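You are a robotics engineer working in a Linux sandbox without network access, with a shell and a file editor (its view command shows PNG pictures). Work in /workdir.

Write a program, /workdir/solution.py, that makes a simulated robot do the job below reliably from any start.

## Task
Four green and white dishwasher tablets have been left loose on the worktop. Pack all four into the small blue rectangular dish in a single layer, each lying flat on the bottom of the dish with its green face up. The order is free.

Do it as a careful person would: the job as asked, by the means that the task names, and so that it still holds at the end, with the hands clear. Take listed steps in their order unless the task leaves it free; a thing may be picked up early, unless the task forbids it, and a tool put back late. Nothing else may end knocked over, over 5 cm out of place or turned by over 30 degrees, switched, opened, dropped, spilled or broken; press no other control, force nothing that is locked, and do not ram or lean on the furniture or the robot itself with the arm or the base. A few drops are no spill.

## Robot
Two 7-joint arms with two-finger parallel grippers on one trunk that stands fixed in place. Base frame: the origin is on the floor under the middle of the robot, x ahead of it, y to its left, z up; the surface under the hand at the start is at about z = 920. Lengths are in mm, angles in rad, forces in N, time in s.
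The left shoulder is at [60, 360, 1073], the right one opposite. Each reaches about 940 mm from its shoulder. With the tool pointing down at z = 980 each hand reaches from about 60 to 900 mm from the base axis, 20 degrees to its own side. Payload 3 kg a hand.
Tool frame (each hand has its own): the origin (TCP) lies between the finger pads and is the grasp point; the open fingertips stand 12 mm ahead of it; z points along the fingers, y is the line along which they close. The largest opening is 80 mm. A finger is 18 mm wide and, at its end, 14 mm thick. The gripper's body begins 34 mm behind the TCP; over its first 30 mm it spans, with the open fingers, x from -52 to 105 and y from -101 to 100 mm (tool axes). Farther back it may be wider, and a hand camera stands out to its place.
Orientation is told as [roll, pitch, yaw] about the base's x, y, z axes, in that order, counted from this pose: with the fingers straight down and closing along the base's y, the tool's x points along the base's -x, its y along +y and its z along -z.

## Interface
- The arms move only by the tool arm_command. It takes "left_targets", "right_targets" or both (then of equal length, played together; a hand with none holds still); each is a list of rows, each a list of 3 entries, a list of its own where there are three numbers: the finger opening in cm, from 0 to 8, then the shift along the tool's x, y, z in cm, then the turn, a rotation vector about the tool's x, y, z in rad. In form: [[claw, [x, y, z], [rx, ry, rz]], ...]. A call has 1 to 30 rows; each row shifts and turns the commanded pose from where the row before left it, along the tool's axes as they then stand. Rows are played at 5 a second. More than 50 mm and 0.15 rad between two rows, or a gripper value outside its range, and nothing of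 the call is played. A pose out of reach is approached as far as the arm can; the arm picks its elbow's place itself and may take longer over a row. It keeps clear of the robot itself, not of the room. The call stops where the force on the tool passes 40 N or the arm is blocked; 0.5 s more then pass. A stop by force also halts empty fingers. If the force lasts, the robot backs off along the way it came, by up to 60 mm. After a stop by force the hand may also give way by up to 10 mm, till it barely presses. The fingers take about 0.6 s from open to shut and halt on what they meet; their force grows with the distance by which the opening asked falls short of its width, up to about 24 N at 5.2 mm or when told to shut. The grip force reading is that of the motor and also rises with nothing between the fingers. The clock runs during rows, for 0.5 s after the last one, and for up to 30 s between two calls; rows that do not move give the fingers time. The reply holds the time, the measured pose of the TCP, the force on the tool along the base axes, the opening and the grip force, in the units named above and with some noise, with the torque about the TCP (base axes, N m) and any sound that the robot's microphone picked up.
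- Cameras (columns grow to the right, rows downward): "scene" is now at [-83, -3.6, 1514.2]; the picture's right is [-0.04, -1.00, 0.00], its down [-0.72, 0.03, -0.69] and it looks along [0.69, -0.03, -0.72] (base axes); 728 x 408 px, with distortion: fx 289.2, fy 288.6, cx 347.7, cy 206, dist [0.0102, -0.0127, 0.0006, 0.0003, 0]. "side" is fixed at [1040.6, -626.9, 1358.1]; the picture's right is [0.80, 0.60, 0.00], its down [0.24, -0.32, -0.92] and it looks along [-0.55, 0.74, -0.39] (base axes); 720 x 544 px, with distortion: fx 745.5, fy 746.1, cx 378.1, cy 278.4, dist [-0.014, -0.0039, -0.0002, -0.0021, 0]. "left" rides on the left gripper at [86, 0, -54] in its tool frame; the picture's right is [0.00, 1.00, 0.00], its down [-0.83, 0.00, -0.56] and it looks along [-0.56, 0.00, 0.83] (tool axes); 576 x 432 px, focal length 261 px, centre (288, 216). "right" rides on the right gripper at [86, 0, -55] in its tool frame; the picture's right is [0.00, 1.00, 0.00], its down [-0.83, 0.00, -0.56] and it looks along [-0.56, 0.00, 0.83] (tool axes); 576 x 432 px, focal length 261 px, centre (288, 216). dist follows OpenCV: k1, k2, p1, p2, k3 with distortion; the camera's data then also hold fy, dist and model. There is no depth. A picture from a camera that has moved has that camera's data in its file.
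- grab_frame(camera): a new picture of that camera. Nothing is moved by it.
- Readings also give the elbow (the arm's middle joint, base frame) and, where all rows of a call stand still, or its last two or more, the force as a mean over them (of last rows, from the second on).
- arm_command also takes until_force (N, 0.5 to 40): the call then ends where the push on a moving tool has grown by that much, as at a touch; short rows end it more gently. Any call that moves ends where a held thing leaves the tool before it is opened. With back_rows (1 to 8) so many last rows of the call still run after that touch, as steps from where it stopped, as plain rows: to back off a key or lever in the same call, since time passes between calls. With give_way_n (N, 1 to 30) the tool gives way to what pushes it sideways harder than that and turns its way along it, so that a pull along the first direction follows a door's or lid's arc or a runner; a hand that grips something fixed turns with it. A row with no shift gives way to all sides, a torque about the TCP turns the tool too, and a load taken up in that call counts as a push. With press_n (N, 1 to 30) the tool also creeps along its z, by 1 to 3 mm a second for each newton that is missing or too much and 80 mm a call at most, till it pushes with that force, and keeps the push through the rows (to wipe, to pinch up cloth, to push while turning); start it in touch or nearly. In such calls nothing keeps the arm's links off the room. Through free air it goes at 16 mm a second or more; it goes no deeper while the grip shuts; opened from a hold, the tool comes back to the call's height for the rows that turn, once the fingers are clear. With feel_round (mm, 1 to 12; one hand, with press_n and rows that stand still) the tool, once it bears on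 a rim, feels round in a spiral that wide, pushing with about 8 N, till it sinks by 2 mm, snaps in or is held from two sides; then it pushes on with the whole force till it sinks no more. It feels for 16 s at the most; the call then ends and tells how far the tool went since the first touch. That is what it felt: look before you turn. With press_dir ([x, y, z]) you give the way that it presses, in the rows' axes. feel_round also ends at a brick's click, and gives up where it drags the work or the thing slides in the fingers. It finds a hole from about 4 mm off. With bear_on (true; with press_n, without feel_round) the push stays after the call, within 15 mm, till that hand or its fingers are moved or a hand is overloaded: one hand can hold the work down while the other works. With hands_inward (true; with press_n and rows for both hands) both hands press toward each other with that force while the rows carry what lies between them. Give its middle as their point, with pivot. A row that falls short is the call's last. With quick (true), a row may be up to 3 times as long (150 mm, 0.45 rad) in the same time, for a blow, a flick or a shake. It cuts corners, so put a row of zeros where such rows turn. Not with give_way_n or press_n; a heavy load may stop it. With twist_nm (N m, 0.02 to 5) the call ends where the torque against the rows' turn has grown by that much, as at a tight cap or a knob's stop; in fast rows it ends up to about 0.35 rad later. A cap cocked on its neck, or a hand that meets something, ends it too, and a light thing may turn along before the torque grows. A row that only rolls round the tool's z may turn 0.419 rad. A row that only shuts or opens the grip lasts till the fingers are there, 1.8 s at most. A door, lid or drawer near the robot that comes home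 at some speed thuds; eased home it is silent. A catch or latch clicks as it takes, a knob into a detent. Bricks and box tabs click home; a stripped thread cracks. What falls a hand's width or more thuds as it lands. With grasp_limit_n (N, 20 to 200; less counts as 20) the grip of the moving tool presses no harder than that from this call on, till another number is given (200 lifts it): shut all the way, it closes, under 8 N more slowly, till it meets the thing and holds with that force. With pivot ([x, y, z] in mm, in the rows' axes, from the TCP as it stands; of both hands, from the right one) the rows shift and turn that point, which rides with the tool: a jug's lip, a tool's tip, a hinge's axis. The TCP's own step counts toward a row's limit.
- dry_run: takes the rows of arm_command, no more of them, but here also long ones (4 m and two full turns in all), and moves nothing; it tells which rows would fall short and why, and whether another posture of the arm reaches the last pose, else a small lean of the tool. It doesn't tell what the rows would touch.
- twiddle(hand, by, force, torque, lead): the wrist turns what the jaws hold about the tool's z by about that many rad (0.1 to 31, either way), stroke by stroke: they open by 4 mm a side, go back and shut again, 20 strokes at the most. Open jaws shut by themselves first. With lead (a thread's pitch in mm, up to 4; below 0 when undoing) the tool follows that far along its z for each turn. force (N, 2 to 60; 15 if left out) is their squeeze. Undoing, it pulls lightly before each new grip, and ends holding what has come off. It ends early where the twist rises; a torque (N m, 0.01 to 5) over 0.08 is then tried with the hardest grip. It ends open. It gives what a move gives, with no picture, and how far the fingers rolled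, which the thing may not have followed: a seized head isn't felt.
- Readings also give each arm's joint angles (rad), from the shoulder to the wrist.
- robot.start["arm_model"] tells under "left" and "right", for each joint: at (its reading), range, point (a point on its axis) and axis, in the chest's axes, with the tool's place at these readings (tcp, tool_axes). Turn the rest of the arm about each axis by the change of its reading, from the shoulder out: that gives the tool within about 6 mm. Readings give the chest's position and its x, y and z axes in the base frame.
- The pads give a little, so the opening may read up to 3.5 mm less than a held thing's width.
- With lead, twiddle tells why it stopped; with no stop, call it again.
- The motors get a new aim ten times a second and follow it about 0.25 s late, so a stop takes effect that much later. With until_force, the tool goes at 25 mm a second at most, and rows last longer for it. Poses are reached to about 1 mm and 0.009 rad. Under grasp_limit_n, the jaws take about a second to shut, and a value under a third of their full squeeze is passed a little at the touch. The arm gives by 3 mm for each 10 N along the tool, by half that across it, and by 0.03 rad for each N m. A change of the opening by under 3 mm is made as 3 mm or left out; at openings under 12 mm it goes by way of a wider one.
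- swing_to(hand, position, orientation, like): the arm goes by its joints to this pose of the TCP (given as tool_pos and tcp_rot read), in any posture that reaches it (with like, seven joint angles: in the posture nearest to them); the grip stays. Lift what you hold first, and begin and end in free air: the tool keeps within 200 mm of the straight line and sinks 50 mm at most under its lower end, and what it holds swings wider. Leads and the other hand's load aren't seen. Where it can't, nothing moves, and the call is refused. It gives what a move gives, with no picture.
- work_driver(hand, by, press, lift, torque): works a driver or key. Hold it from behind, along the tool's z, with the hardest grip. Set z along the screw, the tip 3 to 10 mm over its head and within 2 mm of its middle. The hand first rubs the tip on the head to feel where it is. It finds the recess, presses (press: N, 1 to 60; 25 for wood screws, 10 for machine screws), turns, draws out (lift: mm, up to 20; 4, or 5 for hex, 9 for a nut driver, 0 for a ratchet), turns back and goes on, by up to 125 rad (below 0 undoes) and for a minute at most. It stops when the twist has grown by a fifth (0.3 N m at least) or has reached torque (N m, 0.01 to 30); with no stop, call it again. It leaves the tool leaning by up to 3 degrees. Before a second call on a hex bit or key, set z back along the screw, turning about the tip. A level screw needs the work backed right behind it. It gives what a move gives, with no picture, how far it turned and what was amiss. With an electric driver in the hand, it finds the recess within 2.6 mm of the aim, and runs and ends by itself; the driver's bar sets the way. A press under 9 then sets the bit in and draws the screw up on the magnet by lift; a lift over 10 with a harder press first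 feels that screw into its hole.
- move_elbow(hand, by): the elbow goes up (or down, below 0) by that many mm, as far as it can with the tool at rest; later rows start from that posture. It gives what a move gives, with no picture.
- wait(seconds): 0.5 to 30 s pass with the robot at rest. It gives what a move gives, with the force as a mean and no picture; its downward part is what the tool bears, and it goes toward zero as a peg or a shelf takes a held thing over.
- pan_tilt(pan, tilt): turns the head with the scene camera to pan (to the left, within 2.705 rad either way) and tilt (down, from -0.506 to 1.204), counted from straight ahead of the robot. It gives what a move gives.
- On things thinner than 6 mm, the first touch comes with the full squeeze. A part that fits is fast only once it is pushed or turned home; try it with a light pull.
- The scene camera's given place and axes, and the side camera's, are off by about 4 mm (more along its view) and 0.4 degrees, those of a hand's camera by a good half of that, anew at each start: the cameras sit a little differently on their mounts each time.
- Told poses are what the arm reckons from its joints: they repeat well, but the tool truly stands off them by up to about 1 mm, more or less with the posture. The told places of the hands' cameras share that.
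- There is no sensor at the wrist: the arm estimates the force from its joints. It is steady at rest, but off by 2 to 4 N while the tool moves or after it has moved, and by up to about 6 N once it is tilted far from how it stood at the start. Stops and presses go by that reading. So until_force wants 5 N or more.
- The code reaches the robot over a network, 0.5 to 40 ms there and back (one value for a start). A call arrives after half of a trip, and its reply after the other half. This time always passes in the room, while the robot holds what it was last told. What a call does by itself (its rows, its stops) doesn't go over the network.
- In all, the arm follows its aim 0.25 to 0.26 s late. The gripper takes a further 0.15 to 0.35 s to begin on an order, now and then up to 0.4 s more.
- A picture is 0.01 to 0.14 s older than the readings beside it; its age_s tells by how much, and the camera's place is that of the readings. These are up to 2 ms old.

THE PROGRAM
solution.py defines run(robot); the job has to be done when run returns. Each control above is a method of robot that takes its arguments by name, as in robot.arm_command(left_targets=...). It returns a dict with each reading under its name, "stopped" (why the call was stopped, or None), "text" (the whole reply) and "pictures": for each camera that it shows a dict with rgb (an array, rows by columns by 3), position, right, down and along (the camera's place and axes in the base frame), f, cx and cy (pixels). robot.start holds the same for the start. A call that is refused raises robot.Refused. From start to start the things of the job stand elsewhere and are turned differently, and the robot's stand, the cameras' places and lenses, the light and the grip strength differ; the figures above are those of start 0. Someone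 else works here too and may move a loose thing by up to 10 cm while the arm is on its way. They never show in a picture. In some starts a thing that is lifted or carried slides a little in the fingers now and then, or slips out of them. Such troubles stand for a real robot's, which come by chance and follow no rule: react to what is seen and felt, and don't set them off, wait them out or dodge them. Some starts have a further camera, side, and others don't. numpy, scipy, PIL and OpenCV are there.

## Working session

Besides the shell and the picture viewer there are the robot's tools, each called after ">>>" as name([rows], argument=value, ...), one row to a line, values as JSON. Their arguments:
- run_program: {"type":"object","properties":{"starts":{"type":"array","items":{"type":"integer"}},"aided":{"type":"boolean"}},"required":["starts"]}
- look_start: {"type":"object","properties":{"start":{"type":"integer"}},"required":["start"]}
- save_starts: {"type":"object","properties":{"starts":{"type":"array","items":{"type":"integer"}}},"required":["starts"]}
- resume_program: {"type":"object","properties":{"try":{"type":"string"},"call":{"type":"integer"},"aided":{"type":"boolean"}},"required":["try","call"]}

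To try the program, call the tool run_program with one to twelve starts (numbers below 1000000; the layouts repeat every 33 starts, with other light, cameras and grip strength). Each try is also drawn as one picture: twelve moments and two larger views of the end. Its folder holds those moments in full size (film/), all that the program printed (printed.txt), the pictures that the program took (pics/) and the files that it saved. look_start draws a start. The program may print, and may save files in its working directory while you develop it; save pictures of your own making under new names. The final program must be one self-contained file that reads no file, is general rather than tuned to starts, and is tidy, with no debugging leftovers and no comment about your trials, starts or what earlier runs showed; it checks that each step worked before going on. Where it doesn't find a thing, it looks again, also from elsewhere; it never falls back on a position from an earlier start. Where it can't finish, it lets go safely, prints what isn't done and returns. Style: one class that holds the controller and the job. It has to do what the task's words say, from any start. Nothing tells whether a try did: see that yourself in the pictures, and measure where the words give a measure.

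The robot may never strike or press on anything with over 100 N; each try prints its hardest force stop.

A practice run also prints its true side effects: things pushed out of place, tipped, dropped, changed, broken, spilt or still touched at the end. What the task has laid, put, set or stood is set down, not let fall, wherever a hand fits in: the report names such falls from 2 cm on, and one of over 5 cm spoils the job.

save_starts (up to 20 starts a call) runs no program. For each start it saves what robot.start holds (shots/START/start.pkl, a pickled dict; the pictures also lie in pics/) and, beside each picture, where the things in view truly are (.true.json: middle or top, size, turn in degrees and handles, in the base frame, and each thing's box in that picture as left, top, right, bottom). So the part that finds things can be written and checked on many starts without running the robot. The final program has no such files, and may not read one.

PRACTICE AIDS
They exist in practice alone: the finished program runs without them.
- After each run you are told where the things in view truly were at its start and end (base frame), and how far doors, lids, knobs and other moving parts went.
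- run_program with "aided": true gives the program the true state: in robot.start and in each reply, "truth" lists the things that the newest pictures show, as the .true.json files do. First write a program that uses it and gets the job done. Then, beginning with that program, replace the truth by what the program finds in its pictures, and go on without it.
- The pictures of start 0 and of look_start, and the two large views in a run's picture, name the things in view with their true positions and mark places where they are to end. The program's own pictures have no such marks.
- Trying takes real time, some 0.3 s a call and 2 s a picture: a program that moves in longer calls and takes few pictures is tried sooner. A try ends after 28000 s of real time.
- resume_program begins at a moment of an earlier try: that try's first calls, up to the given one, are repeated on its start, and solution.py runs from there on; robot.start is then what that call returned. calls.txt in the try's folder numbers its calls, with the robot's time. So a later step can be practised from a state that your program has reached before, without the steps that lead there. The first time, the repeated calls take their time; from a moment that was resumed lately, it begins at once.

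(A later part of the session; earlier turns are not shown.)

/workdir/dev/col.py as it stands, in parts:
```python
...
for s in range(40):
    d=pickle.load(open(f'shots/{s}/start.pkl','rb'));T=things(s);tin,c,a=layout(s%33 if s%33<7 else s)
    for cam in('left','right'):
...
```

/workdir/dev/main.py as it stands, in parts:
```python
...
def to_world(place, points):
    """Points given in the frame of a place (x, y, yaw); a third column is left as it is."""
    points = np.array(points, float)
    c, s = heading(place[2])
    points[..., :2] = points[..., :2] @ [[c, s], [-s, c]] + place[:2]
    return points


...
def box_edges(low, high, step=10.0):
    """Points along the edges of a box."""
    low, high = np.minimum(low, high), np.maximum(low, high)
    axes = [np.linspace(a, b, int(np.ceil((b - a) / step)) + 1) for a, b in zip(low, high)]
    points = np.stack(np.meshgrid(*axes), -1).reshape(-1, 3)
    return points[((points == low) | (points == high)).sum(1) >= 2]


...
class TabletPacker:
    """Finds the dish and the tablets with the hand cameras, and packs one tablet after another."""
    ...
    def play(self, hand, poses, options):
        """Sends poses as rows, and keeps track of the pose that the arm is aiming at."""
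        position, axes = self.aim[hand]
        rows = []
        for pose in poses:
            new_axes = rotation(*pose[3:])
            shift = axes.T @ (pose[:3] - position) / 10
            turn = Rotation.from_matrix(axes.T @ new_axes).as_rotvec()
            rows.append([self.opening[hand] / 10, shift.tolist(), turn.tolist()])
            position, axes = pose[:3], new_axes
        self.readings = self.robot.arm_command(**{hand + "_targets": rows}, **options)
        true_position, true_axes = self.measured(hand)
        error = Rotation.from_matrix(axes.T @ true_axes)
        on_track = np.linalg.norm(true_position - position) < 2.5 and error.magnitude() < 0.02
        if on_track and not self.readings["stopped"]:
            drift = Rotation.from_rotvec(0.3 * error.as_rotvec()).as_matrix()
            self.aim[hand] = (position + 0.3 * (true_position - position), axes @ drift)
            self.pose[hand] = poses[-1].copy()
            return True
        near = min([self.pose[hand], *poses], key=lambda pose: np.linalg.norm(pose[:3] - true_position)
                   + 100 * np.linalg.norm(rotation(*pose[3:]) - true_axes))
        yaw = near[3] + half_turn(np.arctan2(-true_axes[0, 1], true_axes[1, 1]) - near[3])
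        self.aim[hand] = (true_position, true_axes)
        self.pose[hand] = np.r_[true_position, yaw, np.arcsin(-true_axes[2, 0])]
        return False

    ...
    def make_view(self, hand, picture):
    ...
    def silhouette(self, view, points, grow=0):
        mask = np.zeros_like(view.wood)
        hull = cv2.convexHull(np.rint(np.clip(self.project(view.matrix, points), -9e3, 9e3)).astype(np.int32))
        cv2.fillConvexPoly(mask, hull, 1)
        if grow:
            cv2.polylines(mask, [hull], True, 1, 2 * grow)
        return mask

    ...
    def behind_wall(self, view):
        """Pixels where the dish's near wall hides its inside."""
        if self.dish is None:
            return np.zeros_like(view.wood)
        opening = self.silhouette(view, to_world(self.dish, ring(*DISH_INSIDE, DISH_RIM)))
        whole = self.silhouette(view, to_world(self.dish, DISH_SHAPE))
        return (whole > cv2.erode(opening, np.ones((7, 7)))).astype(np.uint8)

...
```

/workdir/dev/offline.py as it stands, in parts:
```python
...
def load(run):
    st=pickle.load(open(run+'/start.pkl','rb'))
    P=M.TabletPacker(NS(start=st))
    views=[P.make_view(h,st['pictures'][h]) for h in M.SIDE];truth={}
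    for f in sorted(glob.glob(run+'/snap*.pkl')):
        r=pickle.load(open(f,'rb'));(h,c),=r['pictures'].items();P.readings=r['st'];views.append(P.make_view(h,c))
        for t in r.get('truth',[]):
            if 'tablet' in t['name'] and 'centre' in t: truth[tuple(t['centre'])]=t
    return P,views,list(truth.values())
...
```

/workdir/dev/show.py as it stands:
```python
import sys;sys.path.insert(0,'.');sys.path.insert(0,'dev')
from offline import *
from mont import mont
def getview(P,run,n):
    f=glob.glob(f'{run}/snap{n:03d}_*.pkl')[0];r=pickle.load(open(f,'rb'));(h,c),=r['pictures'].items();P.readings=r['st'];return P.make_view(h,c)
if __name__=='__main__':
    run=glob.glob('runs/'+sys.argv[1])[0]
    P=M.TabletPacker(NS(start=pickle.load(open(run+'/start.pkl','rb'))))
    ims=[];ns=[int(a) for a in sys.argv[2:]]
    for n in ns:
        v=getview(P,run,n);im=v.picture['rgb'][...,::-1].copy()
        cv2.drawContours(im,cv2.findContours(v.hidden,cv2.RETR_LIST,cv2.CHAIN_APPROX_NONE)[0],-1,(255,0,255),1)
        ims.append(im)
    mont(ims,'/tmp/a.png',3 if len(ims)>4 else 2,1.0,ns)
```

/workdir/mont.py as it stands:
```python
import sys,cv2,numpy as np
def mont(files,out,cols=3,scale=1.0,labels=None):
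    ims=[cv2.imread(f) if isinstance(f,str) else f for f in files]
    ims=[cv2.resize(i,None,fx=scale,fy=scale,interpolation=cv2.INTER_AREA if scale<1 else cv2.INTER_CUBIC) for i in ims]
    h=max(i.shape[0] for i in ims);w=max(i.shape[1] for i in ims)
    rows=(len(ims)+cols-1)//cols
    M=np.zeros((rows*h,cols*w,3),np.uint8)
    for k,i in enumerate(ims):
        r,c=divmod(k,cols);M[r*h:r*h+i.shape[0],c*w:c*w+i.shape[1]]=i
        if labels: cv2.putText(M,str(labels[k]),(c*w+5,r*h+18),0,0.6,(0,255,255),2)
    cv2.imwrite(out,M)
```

>>> run_program(starts=[1,2,3,0], aided=true)

```text
start 1: the program ran to its end; ended at 161 s after 92 calls; force stops 0; side effects: none; picture: runs/007_start1/film.png
truly, at the start (base frame, mm): dishwasher tablet middle [607.0, 268.0, 927.0], turned -22.0 degrees; tablet dish top [701.0, 68.0, 924.0], turned 70.0 degrees; dishwasher tablet middle [565.0, 150.0, 927.0], turned -102.0 degrees; dishwasher tablet middle [566.0, -38.0, 927.0], turned 119.0 degrees; dishwasher tablet middle [558.0, -135.0, 927.0], turned -95.0 degrees; coffee tin lid middle [755.0, 205.0, 988.0], turned -90.0 degrees; spoon middle [698.0, 360.0, 929.0], turned -97.0 degrees; ground coffee tin middle [755.0, 205.0, 955.0], turned -90.0 degrees; tablet dish middle [701.0, 68.0, 934.0], turned 70.0 degrees; teaspoon middle [765.0, 375.0, 927.0], turned -76.0 degrees; kettle switch middle [843.0, 207.0, 958.0], turned to 0.0 degrees (shut 0.0, open 14.0); dish brush middle [700.0, -180.0, 940.0], turned -88.0 degrees; kettle lid middle [941.0, 259.0, 1135.0], turned to -0.0 degrees (shut 0.0, open 82.0); mug middle [748.0, 525.0, 967.0], turned 155.0 degrees; left hot plate heat dial middle [793.0, -40.0, 963.0], turned to 210.0 degrees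 (shut 210.0, open 0.0); kitchen scale tare button middle [849.0, 430.0, 939.0], slid to -0.0 (shut 0.0, open 2.0)
truly, at the end (base frame, mm): dishwasher tablet middle [711.0, 52.0, 931.0], turned -20.0 degrees; tablet dish top [701.0, 68.0, 924.0], turned 70.0 degrees; dishwasher tablet middle [678.0, 66.0, 931.0], turned -110.0 degrees; dishwasher tablet middle [711.0, 97.0, 931.0], turned 40.0 degrees; dishwasher tablet middle [686.0, 26.0, 931.0], turned -21.0 degrees; spoon middle [698.0, 360.0, 929.0], turned -97.0 degrees; dish brush middle [700.0, -180.0, 940.0], turned -88.0 degrees; mug middle [748.0, 525.0, 967.0], turned 155.0 degrees; teaspoon middle [765.0, 375.0, 927.0], turned -76.0 degrees; coffee tin lid middle [755.0, 205.0, 988.0], turned -90.0 degrees; tumbler middle [705.0, 645.0, 966.0], turned -90.0 degrees; ground coffee tin middle [755.0, 205.0, 955.0], turned -90.0 degrees; right hot plate heat dial middle [793.0, -270.0, 963.0], turned to 210.0 degrees (shut 210.0, open 0.0)
truly, parts that move: kettle switch turns from 0 (shut) to 14 (open) degrees: 0 at the start, 0 to 0 on the way, 0 at the end; kettle lid turns from 0 (shut) to 82 (open) degrees: -0 at the start, -0 to -0 on the way, -0 at the end; left hot plate heat dial turns from 210 (shut) to 0 (open) degrees: 210 at the start, 210 to 210 on the way, 210 at the end; kitchen scale tare button slides from 0 (shut) to 2 (open) mm: -0 at the start, -0 to -0 on the way, -0 at the end; right hot plate heat dial turns from 210 (shut) to 0 (open) degrees: 210 at the start, 210 to 210 on the way, 210 at the end; top drawer slides from 0 (shut) to 585 (open) mm: 0 at the start, 0 to 0 on the way, 0 at the end; store cupboard drawer slides from 0 (shut) to 585 (open) mm: 0 at the start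, 0 to 0 on the way, 0 at the end
All four tablets lie in the dish.

start 2: the program ran to its end; ended at 142 s after 90 calls; force stops 0; side effects: none; picture: runs/007_start2/film.png
truly, at the start (base frame, mm): dishwasher tablet middle [520.0, 100.0, 927.0], turned -90.0 degrees; tablet dish top [632.0, -40.0, 924.0], turned -42.0 degrees; dishwasher tablet middle [497.0, 30.0, 927.0], turned -69.0 degrees; dishwasher tablet middle [472.0, -69.0, 927.0], turned -153.0 degrees; dishwasher tablet middle [448.0, -119.0, 927.0], turned 0.0 degrees; coffee tin lid middle [755.0, 105.0, 988.0], turned -90.0 degrees; spoon middle [698.0, 260.0, 929.0], turned -97.0 degrees; ground coffee tin middle [755.0, 105.0, 955.0], turned -90.0 degrees; dish brush middle [700.0, -280.0, 940.0], turned -88.0 degrees; teaspoon middle [765.0, 275.0, 927.0], turned -76.0 degrees; tablet dish middle [632.0, -40.0, 934.0], turned -42.0 degrees; mug middle [748.0, 425.0, 967.0], turned 155.0 degrees; kettle lid middle [941.0, 159.0, 1135.0], turned to -0.0 degrees (shut 0.0, open 82.0); kettle switch middle [843.0, 107.0, 958.0], turned to 0.0 degrees (shut 0.0, open 14.0); right hot plate heat dial middle [793.0, -370.0, 963.0], turned to 210.0 degrees (shut 210.0, open 0.0); kitchen scale tare button middle [849.0, 330.0, 939.0], slid to -0.0 (shut 0.0, open 2.0)
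truly, at the end (base frame, mm): dishwasher tablet middle [620.0, -54.0, 931.0], turned -42.0 degrees; tablet dish top [632.0, -40.0, 924.0], turned -42.0 degrees; dishwasher tablet middle [644.0, -27.0, 931.0], turned -43.0 degrees; dishwasher tablet middle [602.0, -14.0, 931.0], turned -132.0 degrees; dishwasher tablet middle [657.0, -67.0, 931.0], turned 48.0 degrees; dish brush middle [700.0, -280.0, 940.0], turned -88.0 degrees; tumbler middle [705.0, 545.0, 966.0], turned -90.0 degrees; spoon middle [698.0, 260.0, 929.0], turned -97.0 degrees; mug middle [748.0, 425.0, 967.0], turned 155.0 degrees; right hot plate heat dial middle [793.0, -370.0, 963.0], turned to 210.0 degrees (shut 210.0, open 0.0); teaspoon middle [765.0, 275.0, 927.0], turned -76.0 degrees
truly, parts that move: kettle lid turns from 0 (shut) to 82 (open) degrees: -0 at the start, -0 to -0 on the way, -0 at the end; kettle switch turns from 0 (shut) to 14 (open) degrees: 0 at the start, 0 to 0 on the way, 0 at the end; right hot plate heat dial turns from 210 (shut) to 0 (open) degrees: 210 at the start, 210 to 210 on the way, 210 at the end; kitchen scale tare button slides from 0 (shut) to 2 (open) mm: -0 at the start, -0 to -0 on the way, -0 at the end; left hot plate heat dial turns from 210 (shut) to 0 (open) degrees: 210 at the start, 210 to 210 on the way, 210 at the end; store cupboard drawer slides from 0 (shut) to 585 (open) mm: 0 at the start, 0 to 0 on the way, 0 at the end; top drawer slides from 0 (shut) to 585 (open) mm: 0 at the start, 0 to 0 on the way, 0 at the end; second drawer slides from 0 (shut) to 585 (open) mm: 0 at the start, 0 to 0 on the way, 0 at the end
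Not done: 4 of 4 tablets are known to lie in the dish.

start 3: the program ran to its end; ended at 337 s after 249 calls; force stops 0; side effects: none; picture: runs/007_start3/film.png
truly, at the start (base frame, mm): dishwasher tablet middle [671.0, 272.0, 927.0], turned -23.0 degrees; tablet dish top [750.0, 72.0, 924.0], turned -14.0 degrees; dishwasher tablet middle [603.0, 183.0, 927.0], turned 48.0 degrees; dishwasher tablet middle [633.0, 54.0, 927.0], turned 25.0 degrees; dishwasher tablet middle [523.0, -69.0, 927.0], turned -61.0 degrees; dish brush middle [750.0, -180.0, 940.0], turned -88.0 degrees; left hot plate heat dial middle [843.0, -40.0, 963.0], turned to 210.0 degrees (shut 210.0, open 0.0); tablet dish middle [750.0, 72.0, 934.0], turned -14.0 degrees; spoon middle [748.0, 360.0, 929.0], turned -97.0 degrees; coffee tin lid middle [805.0, 205.0, 988.0], turned -90.0 degrees; right hot plate heat dial middle [843.0, -270.0, 963.0], turned to 210.0 degrees (shut 210.0, open 0.0); ground coffee tin middle [805.0, 205.0, 955.0], turned -90.0 degrees; teaspoon middle [815.0, 375.0, 927.0], turned -76.0 degrees; mug middle [798.0, 525.0, 967.0], turned 155.0 degrees; kettle switch middle [893.0, 207.0, 958.0], turned to 0.0 degrees (shut 0.0, open 14.0)
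truly, at the end (base frame, mm): dishwasher tablet middle [710.0, 74.0, 931.0], turned -12.0 degrees; tablet dish top [750.0, 71.0, 924.0], turned -13.0 degrees; dishwasher tablet middle [780.0, 63.0, 931.0], turned 107.0 degrees; dishwasher tablet middle [749.0, 57.0, 931.0], turned -74.0 degrees; dishwasher tablet middle [736.0, 100.0, 931.0], turned -14.0 degrees; spoon middle [748.0, 360.0, 929.0], turned -97.0 degrees; dish brush middle [750.0, -180.0, 940.0], turned -88.0 degrees
truly, parts that move: left hot plate heat dial turns from 210 (shut) to 0 (open) degrees: 210 at the start, 210 to 210 on the way, 210 at the end; right hot plate heat dial turns from 210 (shut) to 0 (open) degrees: 210 at the start, 210 to 210 on the way, 210 at the end; kettle switch turns from 0 (shut) to 14 (open) degrees: 0 at the start, 0 to 0 on the way, 0 at the end; kettle lid turns from 0 (shut) to 82 (open) degrees: -0 at the start, -0 to -0 on the way, -0 at the end; top drawer slides from 0 (shut) to 585 (open) mm: 0 at the start, 0 to 0 on the way, 0 at the end; kitchen scale tare button slides from 0 (shut) to 2 (open) mm: -0 at the start, -0 to -0 on the way, -0 at the end; store cupboard drawer slides from 0 (shut) to 585 (open) mm: 0 at the start, 0 to 0 on the way, 0 at the end
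Not done: 4 of 4 tablets are known to lie in the dish.

start 0: the program ran to its end; ended at 99 s after 70 calls; force stops 0; side effects: none; picture: runs/007_start0/film.png
truly, at the start (base frame, mm): dishwasher tablet middle [633.0, 173.0, 927.0], turned -18.0 degrees; tablet dish top [840.0, 33.0, 924.0], turned -89.0 degrees; dishwasher tablet middle [701.0, 64.0, 927.0], turned 107.0 degrees; dishwasher tablet middle [755.0, -73.0, 927.0], turned 179.0 degrees; dishwasher tablet middle [645.0, -211.0, 927.0], turned -41.0 degrees; coffee tin lid middle [855.0, 155.0, 988.0], turned -90.0 degrees; spoon middle [798.0, 310.0, 929.0], turned -97.0 degrees; ground coffee tin middle [855.0, 155.0, 955.0], turned -90.0 degrees; dish brush middle [800.0, -230.0, 940.0], turned -88.0 degrees; tablet dish middle [840.0, 33.0, 934.0], turned -89.0 degrees; teaspoon middle [865.0, 325.0, 927.0], turned -76.0 degrees; left hot plate heat dial middle [893.0, -90.0, 963.0], turned to 210.0 degrees (shut 210.0, open 0.0); kettle switch middle [943.0, 157.0, 958.0], turned to 0.0 degrees (shut 0.0, open 14.0); right hot plate heat dial middle [893.0, -320.0, 963.0], turned to 210.0 degrees (shut 210.0, open 0.0)
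truly, at the end (base frame, mm): dishwasher tablet middle [633.0, 173.0, 927.0], turned -18.0 degrees; tablet dish top [802.0, 26.0, 924.0], turned -72.0 degrees; dishwasher tablet middle [701.0, 64.0, 927.0], turned 107.0 degrees; dishwasher tablet middle [787.0, 21.0, 931.0], turned -161.0 degrees; dishwasher tablet middle [645.0, -211.0, 927.0], turned -41.0 degrees
truly, parts that move: left hot plate heat dial turns from 210 (shut) to 0 (open) degrees: 210 at the start, 210 to 210 on the way, 210 at the end; kettle switch turns from 0 (shut) to 14 (open) degrees: 0 at the start, 0 to 0 on the way, 0 at the end; right hot plate heat dial turns from 210 (shut) to 0 (open) degrees: 210 at the start, 210 to 210 on the way, 210 at the end; kettle lid turns from 0 (shut) to 82 (open) degrees: -0 at the start, -0 to -0 on the way, -0 at the end; store cupboard drawer slides from 0 (shut) to 585 (open) mm: 0 at the start, 0 to 0 on the way, 0 at the end; top drawer slides from 0 (shut) to 585 (open) mm: 0 at the start, 0 to 0 on the way, 0 at the end; kitchen scale tare button slides from 0 (shut) to 2 (open) mm: -0 at the start, -0 to -0 on the way, -0 at the end
Not done: 1 of 4 tablets are known to lie in the dish.
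```

```bash
cd /workdir; cat > dev/brief.sh <<'EOF'
#!/bin/sh
# brief log: no plain arm commands, travel or search lines
grep -v "^ *#[0-9]* arm_command.* e=[0-9]*  *$\|travel\|> search\|> plan_\|> find_held\|< carry view\|> carry" /workdir/runs/$1/log.txt | sed "s/cpu [0-9.]*//; s/  */ /g; s/'//g" | cut -c1-${2:-220}
EOF
chmod +x dev/brief.sh; dev/brief.sh 007_start0 | tail -28; echo; dev/brief.sh 007_start2 | tail -8; echo; dev/brief.sh 007_start3 200| sed -n 10,60p
```

```text
 > pick t=89.4 [{hand=left, pose=[634.62 172.08 934.5 -0.31 0. ], span=25.00, opening=39.00, cost=0.01}] 
 view 21 left dish None [] known 3 1 
 < pick False 
 < plan_packing {cost=0.38, margin=3.73, slots=[[ 38. 6. 1.4 25. 3.73 0.15] [ 8. -24. 0. 35. 5.5 0.05] [-34. 0. 1.75 35. 4.81 0.14]]} 
 < plan_transfer [{hand=left, pose=[634.62 172.08 934.5 -0.31 0. ], span=25.00, opening=39.00, cost=0.01}, [783.48 60.74 938.5 -1.43 0. ]] 
 > pick t=90.6 [{hand=left, pose=[634.62 172.08 934.5 -0.31 0. ], span=25.00, opening=39.00, cost=0.01}] 
 view 22 left dish None [] known 3 1 
 < pick False 
 < plan_packing {cost=0.38, margin=3.73, slots=[[ 38. 6. 1.4 25. 3.73 0.15] [ 8. -24. 0. 35. 5.5 0.05] [-34. 0. 1.75 35. 4.81 0.14]]} 
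 < plan_transfer [{hand=left, pose=[634.62 172.08 934.5 -0.31 0. ], span=25.00, opening=39.00, cost=0.01}, [783.48 60.74 938.5 -1.43 0. ]] 
 > pick t=91.8 [{hand=left, pose=[634.62 172.08 934.5 -0.31 0. ], span=25.00, opening=39.00, cost=0.01}] 
 view 23 left dish None [] known 3 1 
 < pick False 
 < plan_packing {cost=0.38, margin=3.73, slots=[[ 38. 6. 1.4 25. 3.73 0.15] [ 10. -24. 0. 35. 5.5 0.05] [-32. 0. 1.75 35. 4.81 0.14]]} 
 < plan_transfer [{hand=left, pose=[634.62 172.08 934.5 -0.31 0. ], span=25.00, opening=39.00, cost=0.01}, [783.48 60.74 938.5 -1.43 0. ]] 
 > pick t=93.0 [{hand=left, pose=[634.62 172.08 934.5 -0.31 0. ], span=25.00, opening=39.00, cost=0.01}] 
 view 24 left dish None [] known 3 1 
 < pick False 
 < plan_packing {cost=0.38, margin=3.73, slots=[[ 38. 6. 1.4 25. 3.73 0.15] [ 8. -24. 0. 35. 5.5 0.05] [-34. 0. 1.75 35. 4.81 0.14]]} 
 < plan_transfer [{hand=left, pose=[634.62 172.08 934.5 -0.31 0. ], span=25.00, opening=39.00, cost=0.01}, [783.48 60.74 938.5 -1.43 0. ]] 
 > pick t=94.2 [{hand=left, pose=[634.62 172.08 934.5 -0.31 0. ], span=25.00, opening=39.00, cost=0.01}] 
 view 25 left dish None [] known 3 1 
 < pick False 
 < plan_packing {cost=0.38, margin=3.73, slots=[[ 38. 6. 1.4 25. 3.73 0.15] [ 8. -24. 0. 35. 5.5 0.05] [-34. 0. 1.75 35. 4.81 0.14]]} 
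 < plan_transfer [{hand=left, pose=[634.62 172.08 934.5 -0.31 0. ], span=25.00, opening=39.00, cost=0.01}, [783.48 60.74 938.5 -1.43 0. ]] 
 > pick t=95.4 [{hand=left, pose=[634.62 172.08 934.5 -0.31 0. ], span=25.00, opening=39.00, cost=0.01}] 
 view 26 left dish None [] known 3 1 
 < pick False 

 < pick True 
 view 27 right dish ([632.01 -41.61 2.41], err[ 0. -1.6 -0.2]) [([643.49 -27.89 2.41], 924.0, err[-0.5 -0.9 0.9])] known 1 3 
 < find_held [-0.58 -0.46 -0.02] 
 > set_down t=127.0 [[602.37 -14.76], 924.00, 2.41] 
 view 28 right dish ([631.59 -40.96 2.41], err[-0.4 -1. -0.2]) [] known 1 4 
 < set_down True 
 < plan_packing {cost=inf, margin=-inf, slots=None} 
 < plan_dish_shift {cost=inf, margin=-inf, goal=[606.23 -10.97 2.11]} 

 < plan_packing {cost=0.48, margin=4.00, slots=[[ 10. 24. 0. 35. 5.5 0.18] [-32. 4. 2.09 25. 5.84 0.03] [ 10. -16. 0.35 25. 5.28 0.06] [ 44. 0. 1.57 35. 4.98 0.07]]} 
 < plan_transfer [{hand=left, pose=[605.07 179.56 937.13 -0.74 -0.42], span=35.00, opening=49.00, cost=0.03}, [734.31 46.99 941.13 -1.81 -0.42]] 
 > pick t=26.5 [{hand=left, pose=[605.07 179.56 937.13 -0.74 -0.42], span=35.00, opening=49.00, cost=0.03}] 
 view 7 left dish None [([628.94 176.16 0.85], 920.0, err[-20.1 3.2 6.5]), ([671.12 270.88 2.74], 920.0, err[ 0.1 -1.1 0.2])] known 4 0 
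 < pick False 
 < plan_packing {cost=0.52, margin=3.90, slots=[[ 8. -16. 2.79 25. 5.28 0.14] [-30. -2. 1.05 25. 7.84 0.04] [ 8. 22. 2.97 35. 3.9 0.17] [ 44. 0. 1.57 35. 4.98 0.07]]} 
 < plan_transfer [{hand=left, pose=[668.49 271.98 937.13 -0.4 0.42], span=25.00, opening=39.00, cost=0.03}, [744.99 85.73 941.13 0.98 0.42]] 
 > pick t=35.4 [{hand=left, pose=[668.49 271.98 937.13 -0.4 0.42], span=25.00, opening=39.00, cost=0.03}] 
 view 8 left dish None [([694.43 163.31 3.75], 920.0, err[-0.6 -0.7 0. ]), ([671.02 270.66 2.75], 920.0, err[ 0. -1.3 0.5])] known 4 0 
 < find_held [ 0.99 -0.51 -0.02] 
 < pick True 
 view 10 left dish None [([695.76 158.75 0.6 ], 920.0, err[ 0.8 -5.2 -0.4])] known 3 0 
 < find_held [ 2.61 -1.21 -0.01] 
 > put_aside t=47.0 [] 
 view 11 left dish None [([693.54 161.56 0.61], 920.0, err[-1.5 -2.4 0.2]), ([632.81 52.83 0.44], 920.0, err[-0.2 -1.2 0. ])] known 3 0 
 < find_held [ 3.14 -1.39 -0. ] 
 > set_down t=49.5 [[580. 120.], 920.00, 1.05] 
 view 12 left dish None [([693.41 161.84 0.61], 920.0, err[-1.6 -2.2 -0.2]), ([580.7 120.6 1.05], 920.0, err[-0.3 -1.4 -0. ]), ([632.55 53.09 0.44], 920.0, err[-0.5 -0.9 -0. ])] known 4 0 
 < set_down True 
 < plan_packing {cost=0.50, margin=3.84, slots=[[ -2. 14. 0.52 25. 3.84 0.13] [ 40. 6. 1.57 25. 4.5 0.09] [ 20. -24. 0. 35. 4.98 0.1 ] [-30. 0. 2.09 35. 5.34 0.05]]} 
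 < plan_transfer [{hand=left, pose=[629.96 51.88 937.13 0.44 0.42], span=25.00, opening=39.00, cost=0.03}, [748.26 59.31 941.13 -1.29 0.42]] 
 > pick t=56.8 [{hand=left, pose=[629.96 51.88 937.13 0.44 0.42], span=25.00, opening=39.00, cost=0.03}] 
 view 13 left dish None [([633.18 52.83 0.44], 920.0, err[ 0.2 -1.2 -0. ]), ([581.16 119.81 1.04], 920.0, err[ 0.2 -2.2 -0.1])] known 4 0 
 < find_held [ 1.12 -0.59 -0.01] 
 < pick True 
 view 15 left dish ([750.23 70.9 2.9 ], err[ 0.2 -1.1 -0.1]) [] known 3 0 
 < find_held [ 1.41 -0.7 -0. ] 
 > set_down t=69.7 [[748.77 56.84], 924.00, -1.29] 
 view 16 left dish ([750.16 70.78 2.9 ], err[ 0.2 -1.2 -0. ]) [([749.21 55.71 1.84], 924.0, err[ 0.2 -2.3 -0.4])] known 3 1 
 < set_down True 
 < plan_packing {cost=0.34, margin=4.50, slots=[[ 40. 6. 1.57 25. 4.5 0.11] [ 20. -24. 0. 35. 4.98 0.11] [-30. 0. 2.09 35. 5.34 0.07]]} 
 < plan_transfer [{hand=left, pose=[580.43 118.55 936.11 1.04 0.21], span=25.00, opening=39.00, cost=0.01}, [708.48 74.99 940.11 -0.24 0.21]] 
 > pick t=76.6 [{hand=left, pose=[580.43 118.55 936.11 1.04 0.21], span=25.00, opening=39.00, cost=0.01}] 
 view 17 left dish None [([580.93 121.25 1.04], 920.0, err[-0.1 -0.8 -0.2])] known 3 1 
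 < find_held [1.09 0.15 0.01] 
 < pick True 
 view 19 left dish ([750.35 71.11 2.91], err[ 0.4 -0.9 0.6]) [([694.8 162.16 0.61], 920.0, err[-0.2 -1.8 0.1])] known 2 1 
 < find_held [ 0.87 -0.38 0. ] 
 > set_down t=90.0 [[710.05 74.54], 924.00, -0.23] 
 view 20 left dish ([749.93 70.31 2.9 ], err[-0.1 -1.7 0.4]) [([749.73 55.8 1.85], 924.0, err[ 0.7 -1.2 -0.2]), ([695.32 162.44 0.61], 920.0, err[ 0.3 -1.6 -0. ])] known 2 2 
 < set_down True 
 < plan_packing {cost=0.25, margin=4.98, slots=[[ 20. -24. 0. 35. 4.98 0.16] [-30. 0. 2.09 35. 5.09 0.08]]} 
 < plan_transfer [{hand=right, pose=[521.77 -71.83 936.11 0.51 0.21], span=35.00, opening=49.00, cost=0.01}, [735.81 96.93 940.11 1.33 0.21]] 
 > pick t=96.8 [{hand=right, pose=[521.77 -71.83 936.11 0.51 0.21], span=35.00, opening=49.00, cost=0.01}] 
 view 21 right dish None [([524.04 -70.53 2.08], 920.0, err[ 1. -1.5 0.4])] known 2 2 
 < find_held [ 1.66 -1.21 0.01] 
 < pick True 
 view 23 right dish None [] known 1 2 
 < find_held [ 4.26 -2.1 0.02] 
 > put_aside t=111.5 [] 
 view 24 right dish None [] known 1 2 
```

```bash
cd /workdir; python3 dev/show.py 007_start3 10 19 23 20 15 16; cp /tmp/a.png /tmp/b.png; python3 dev/show.py 007_start0 21 12 13;  cp /tmp/a.png /tmp/c.png; python3 dev/show.py 007_start2 28 27 ; python3 -c "
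from mont import *
a=[cv2.imread(f) for f in ('/tmp/b.png','/tmp/c.png','/tmp/a.png')]
c=a[1]
row=np.hstack([c[:432,:576],a[2][:432]])
cv2.imwrite('/tmp/a.png',np.vstack([a[0],row]))"
```

```text
(no output)
```

View /tmp/a.png

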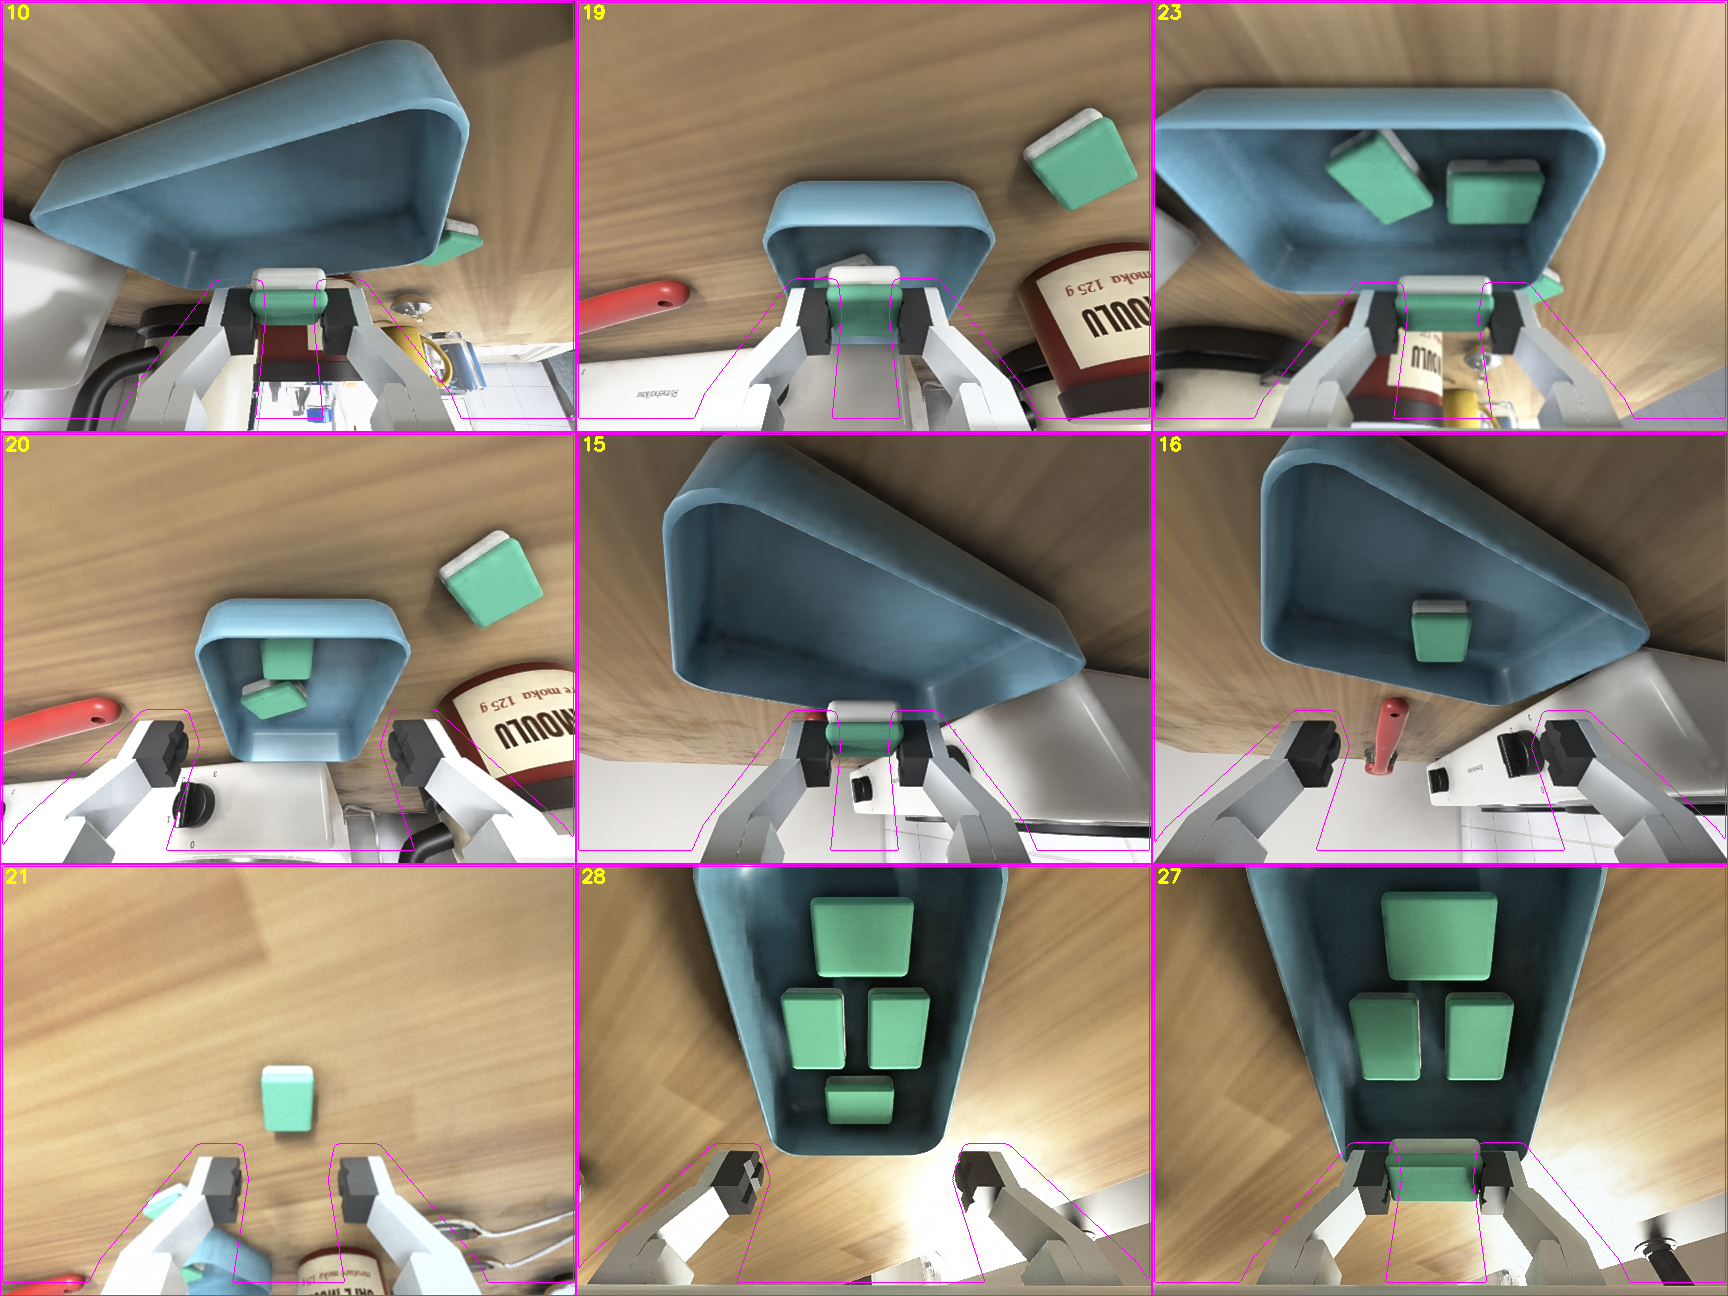

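```bash
cd /workdir; cat > dev/colors.py <<'EOF'
import sys;sys.path.insert(0,'.');sys.path.insert(0,'dev')
from show import *
import matplotlib; matplotlib.use('Agg'); import matplotlib.pyplot as plt
D={}
def add(run,P,v,truth):
    rgb=cv2.GaussianBlur(v.picture['rgb'].astype(np.float32),(0,0),0.8)
    red, green, blue = np.moveaxis(np.log(rgb + 4), 2, 0)
    warm, yellow = red - green, green - blue
    brown = (warm > 0.05) & (warm < 0.45) & (yellow > 0.15) & (yellow < 0.7)
    if brown.mean()<.03: return
    med=[np.median(x[brown]) for x in (warm,yellow,green)]
    F=np.dstack([warm,yellow,warm-med[0],yellow-med[1],rgb.max(2)])
    dish=[t for t in truth if t['name']=='tablet dish' and 'centre' in t]
    P.dish=np.r_[dish[0]['centre'][:2],np.radians(dish[0]['yaw'])] if dish else None
    T=np.zeros_like(v.wood);T2=T.copy()
    for t in truth:
        if t['name']=='dishwasher tablet' and t['centre'][2]<932:
            pl=np.r_[t['centre'][:2],np.radians(t['yaw'])];b=t['centre'][2]-7
            if (v.matrix@np.r_[t['centre'],1])[2]<30: continue
            T|=P.silhouette(v,M.to_world(pl,M.GREEN_SHAPE)+[0,0,b]);T2|=P.silhouette(v,M.to_world(pl,M.box_edges((-18,-13,b),(18,13,b+13))),6)
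    hid=cv2.dilate(v.hidden,np.ones((9,9)))
    if v.opening<36: hid[250:,220:356]=1
    m=(cv2.erode(T,np.ones((9,9)))>0)&(hid==0)&(P.behind_wall(v)==0)
    rng=np.random.default_rng(0)
    def put(k,m):
        if m.sum()>30: x=F[m];D.setdefault(k,[]).append(x[rng.integers(len(x),size=100)])
    put('tab',m)
    if dish and np.hypot(*(v.picture['position'][:2]-P.dish[:2]))<130:
        put('dish',(cv2.erode(P.silhouette(v,M.to_world(P.dish,M.DISH_SHAPE)),np.ones((11,11)))>0)&(hid==0)&(T2==0))
    put('wood',v.wood>0)
for run in sorted(glob.glob('runs/00[47]*')):
    P=M.TabletPacker(NS(start=pickle.load(open(run+'/start.pkl','rb'))))
    for f in sorted(glob.glob(run+'/snap*.pkl'))[:40]:
        r=pickle.load(open(f,'rb'));(h,c),=r['pictures'].items();P.readings=r['st'];add(run,P,P.make_view(h,c),r['truth'])
for s in range(40):
    st=pickle.load(open(f'shots/{s}/start.pkl','rb'));P=M.TabletPacker(NS(start=st))
    import json
    for h in M.SIDE:
        tr=json.load(open(f'shots/{s}/pics/000_{h}.true.json'));tr=tr if isinstance(tr,list) else tr['things']
        add('',P,P.make_view(h,st['pictures'][h]),tr)
D={k:np.vstack(x) for k,x in D.items()};pickle.dump(D,open('/tmp/D.pkl','wb'))
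fig,ax=plt.subplots(2,2,figsize=(16,13));ax=ax.ravel()
for k,c in (('wood','orange'),('dish','b'),('tab','g')):
    x=D[k]
    ax[0].plot(x[:,0],x[:,1],'.',c=c,ms=1);ax[1].plot(x[:,2],x[:,3],'.',c=c,ms=1)
    ax[2].plot(x[:,4],x[:,1],'.',c=c,ms=1);ax[3].plot(x[:,4],x[:,0],'.',c=c,ms=1)
for a in ax:a.grid()
plt.tight_layout();plt.savefig('/tmp/a.png')
EOF
python3 dev/colors.py 2>&1 | tail -5
```

```text
Traceback (most recent call last):
  File "/workdir/dev/colors.py", line 3, in <module>
    import matplotlib; matplotlib.use('Agg'); import matplotlib.pyplot as plt
    ^^^^^^^^^^^^^^^^^
ModuleNotFoundError: No module named 'matplotlib'
```

View /tmp/a.png

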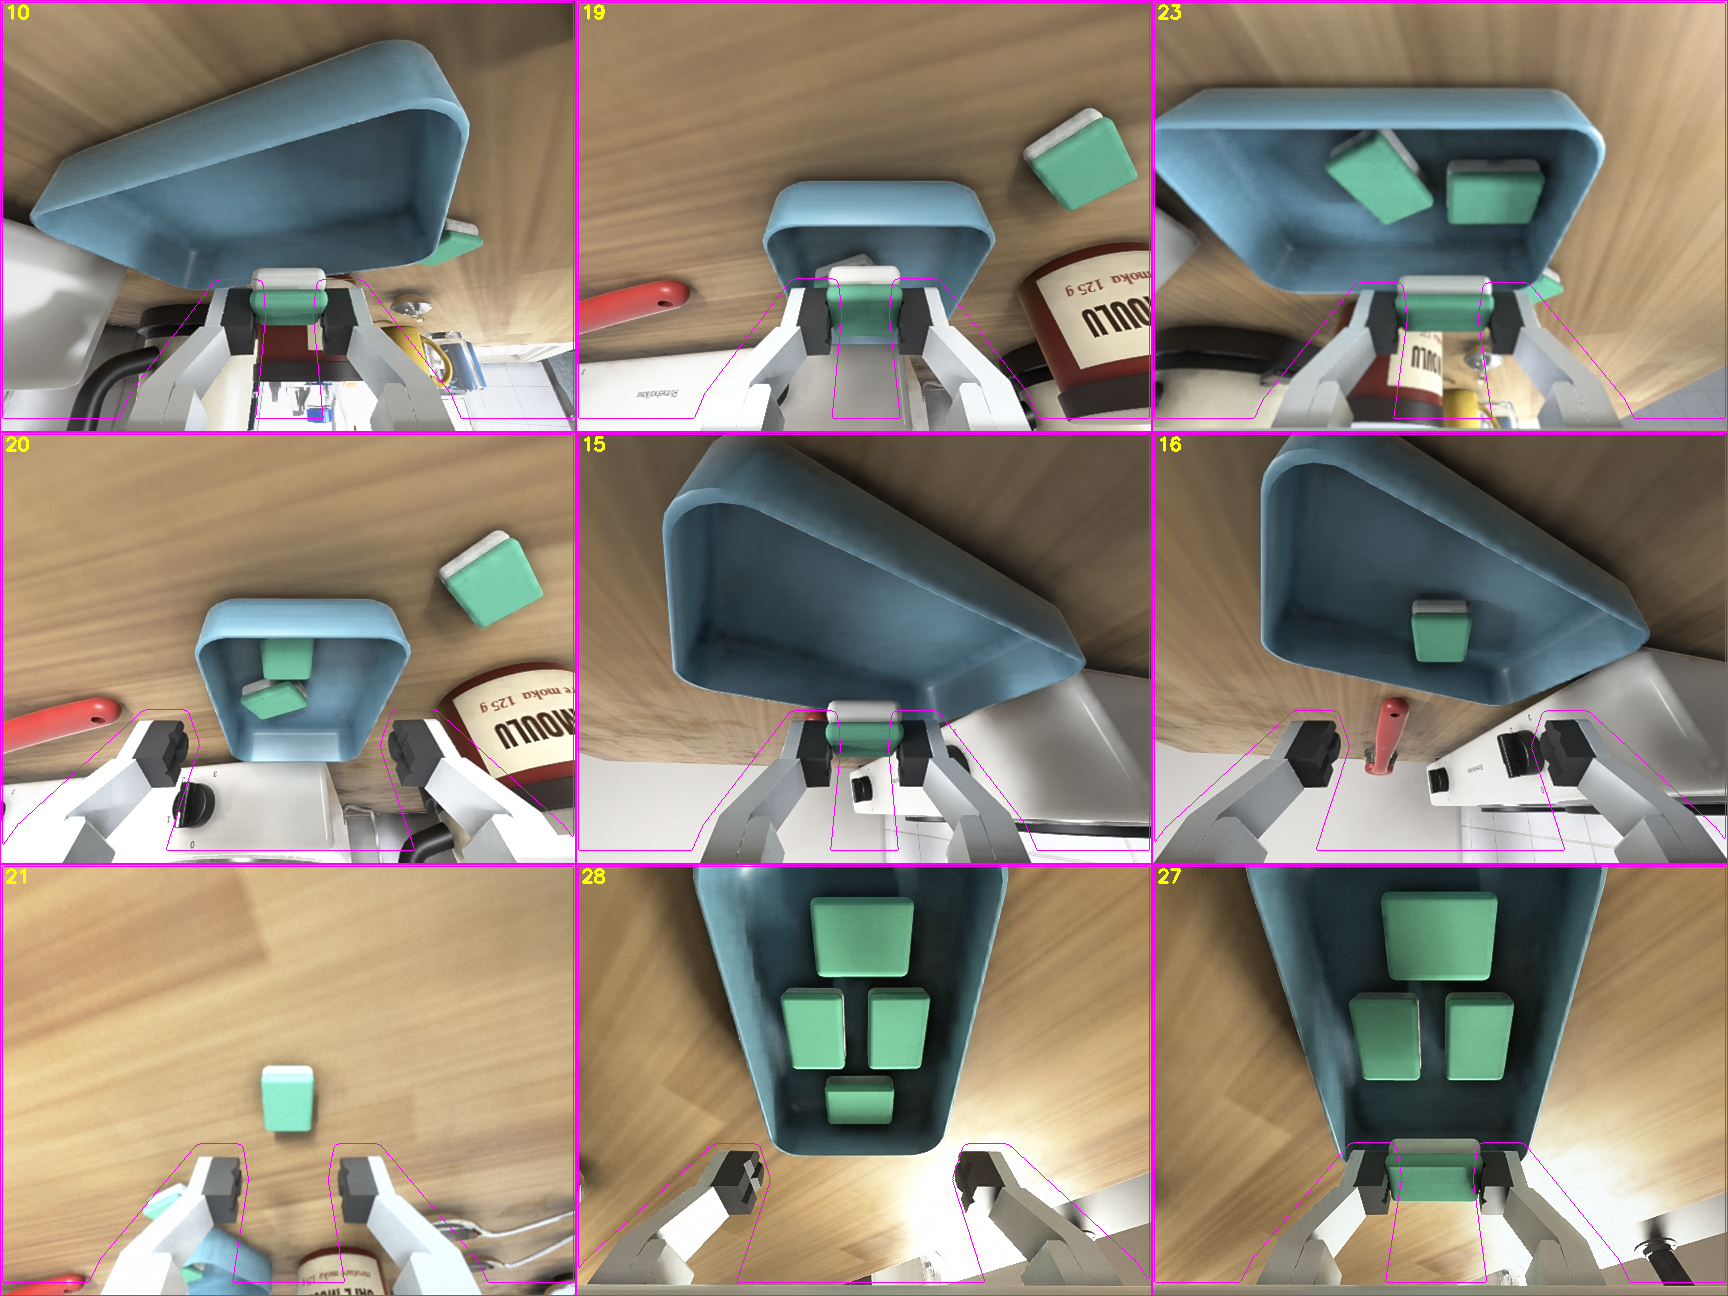

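```bash
cd /workdir; python3 - <<'EOF'
s=open('dev/colors.py').read()
s=s.replace("import matplotlib; matplotlib.use('Agg'); import matplotlib.pyplot as plt\n","")
s=s[:s.index("fig,ax=")]+'''
def plot(i,j,xr,yr,xs,ys):
    im=np.full((560,700,3),255,np.uint8);X=lambda x:((x-xr[0])/(xr[1]-xr[0])*700).astype(int);Y=lambda y:((yr[1]-y)/(yr[1]-yr[0])*560).astype(int)
    for x in np.arange(xr[0],xr[1],xs): u=int(X(np.array(x)));cv2.line(im,(u,0),(u,560),(220,220,220));cv2.putText(im,f'{x:.1f}',(u,555),0,.4,(0,0,0))
    for y in np.arange(yr[0],yr[1],ys): u=int(Y(np.array(y)));cv2.line(im,(0,u),(700,u),(220,220,220));cv2.putText(im,f'{y:.1f}',(0,u),0,.4,(0,0,0))
    for k,c in (('wood',(0,140,255)),('dish',(255,0,0)),('tab',(0,160,0))):
        im[np.clip(Y(D[k][:,j]),0,559),np.clip(X(D[k][:,i]),0,699)]=c
    return im
mont([plot(0,1,(-.9,.5),(-.5,.6),.1,.1),plot(2,3,(-1.1,.3),(-.8,.3),.1,.1),plot(4,1,(0,260),(-.5,.6),50,.1),plot(4,0,(0,260),(-.9,.5),50,.1)],'/tmp/a.png',2)
'''
open('dev/colors.py','w').write(s)
EOF
python3 dev/colors.py 2>&1 | tail -5
```

```text
(no output)
```

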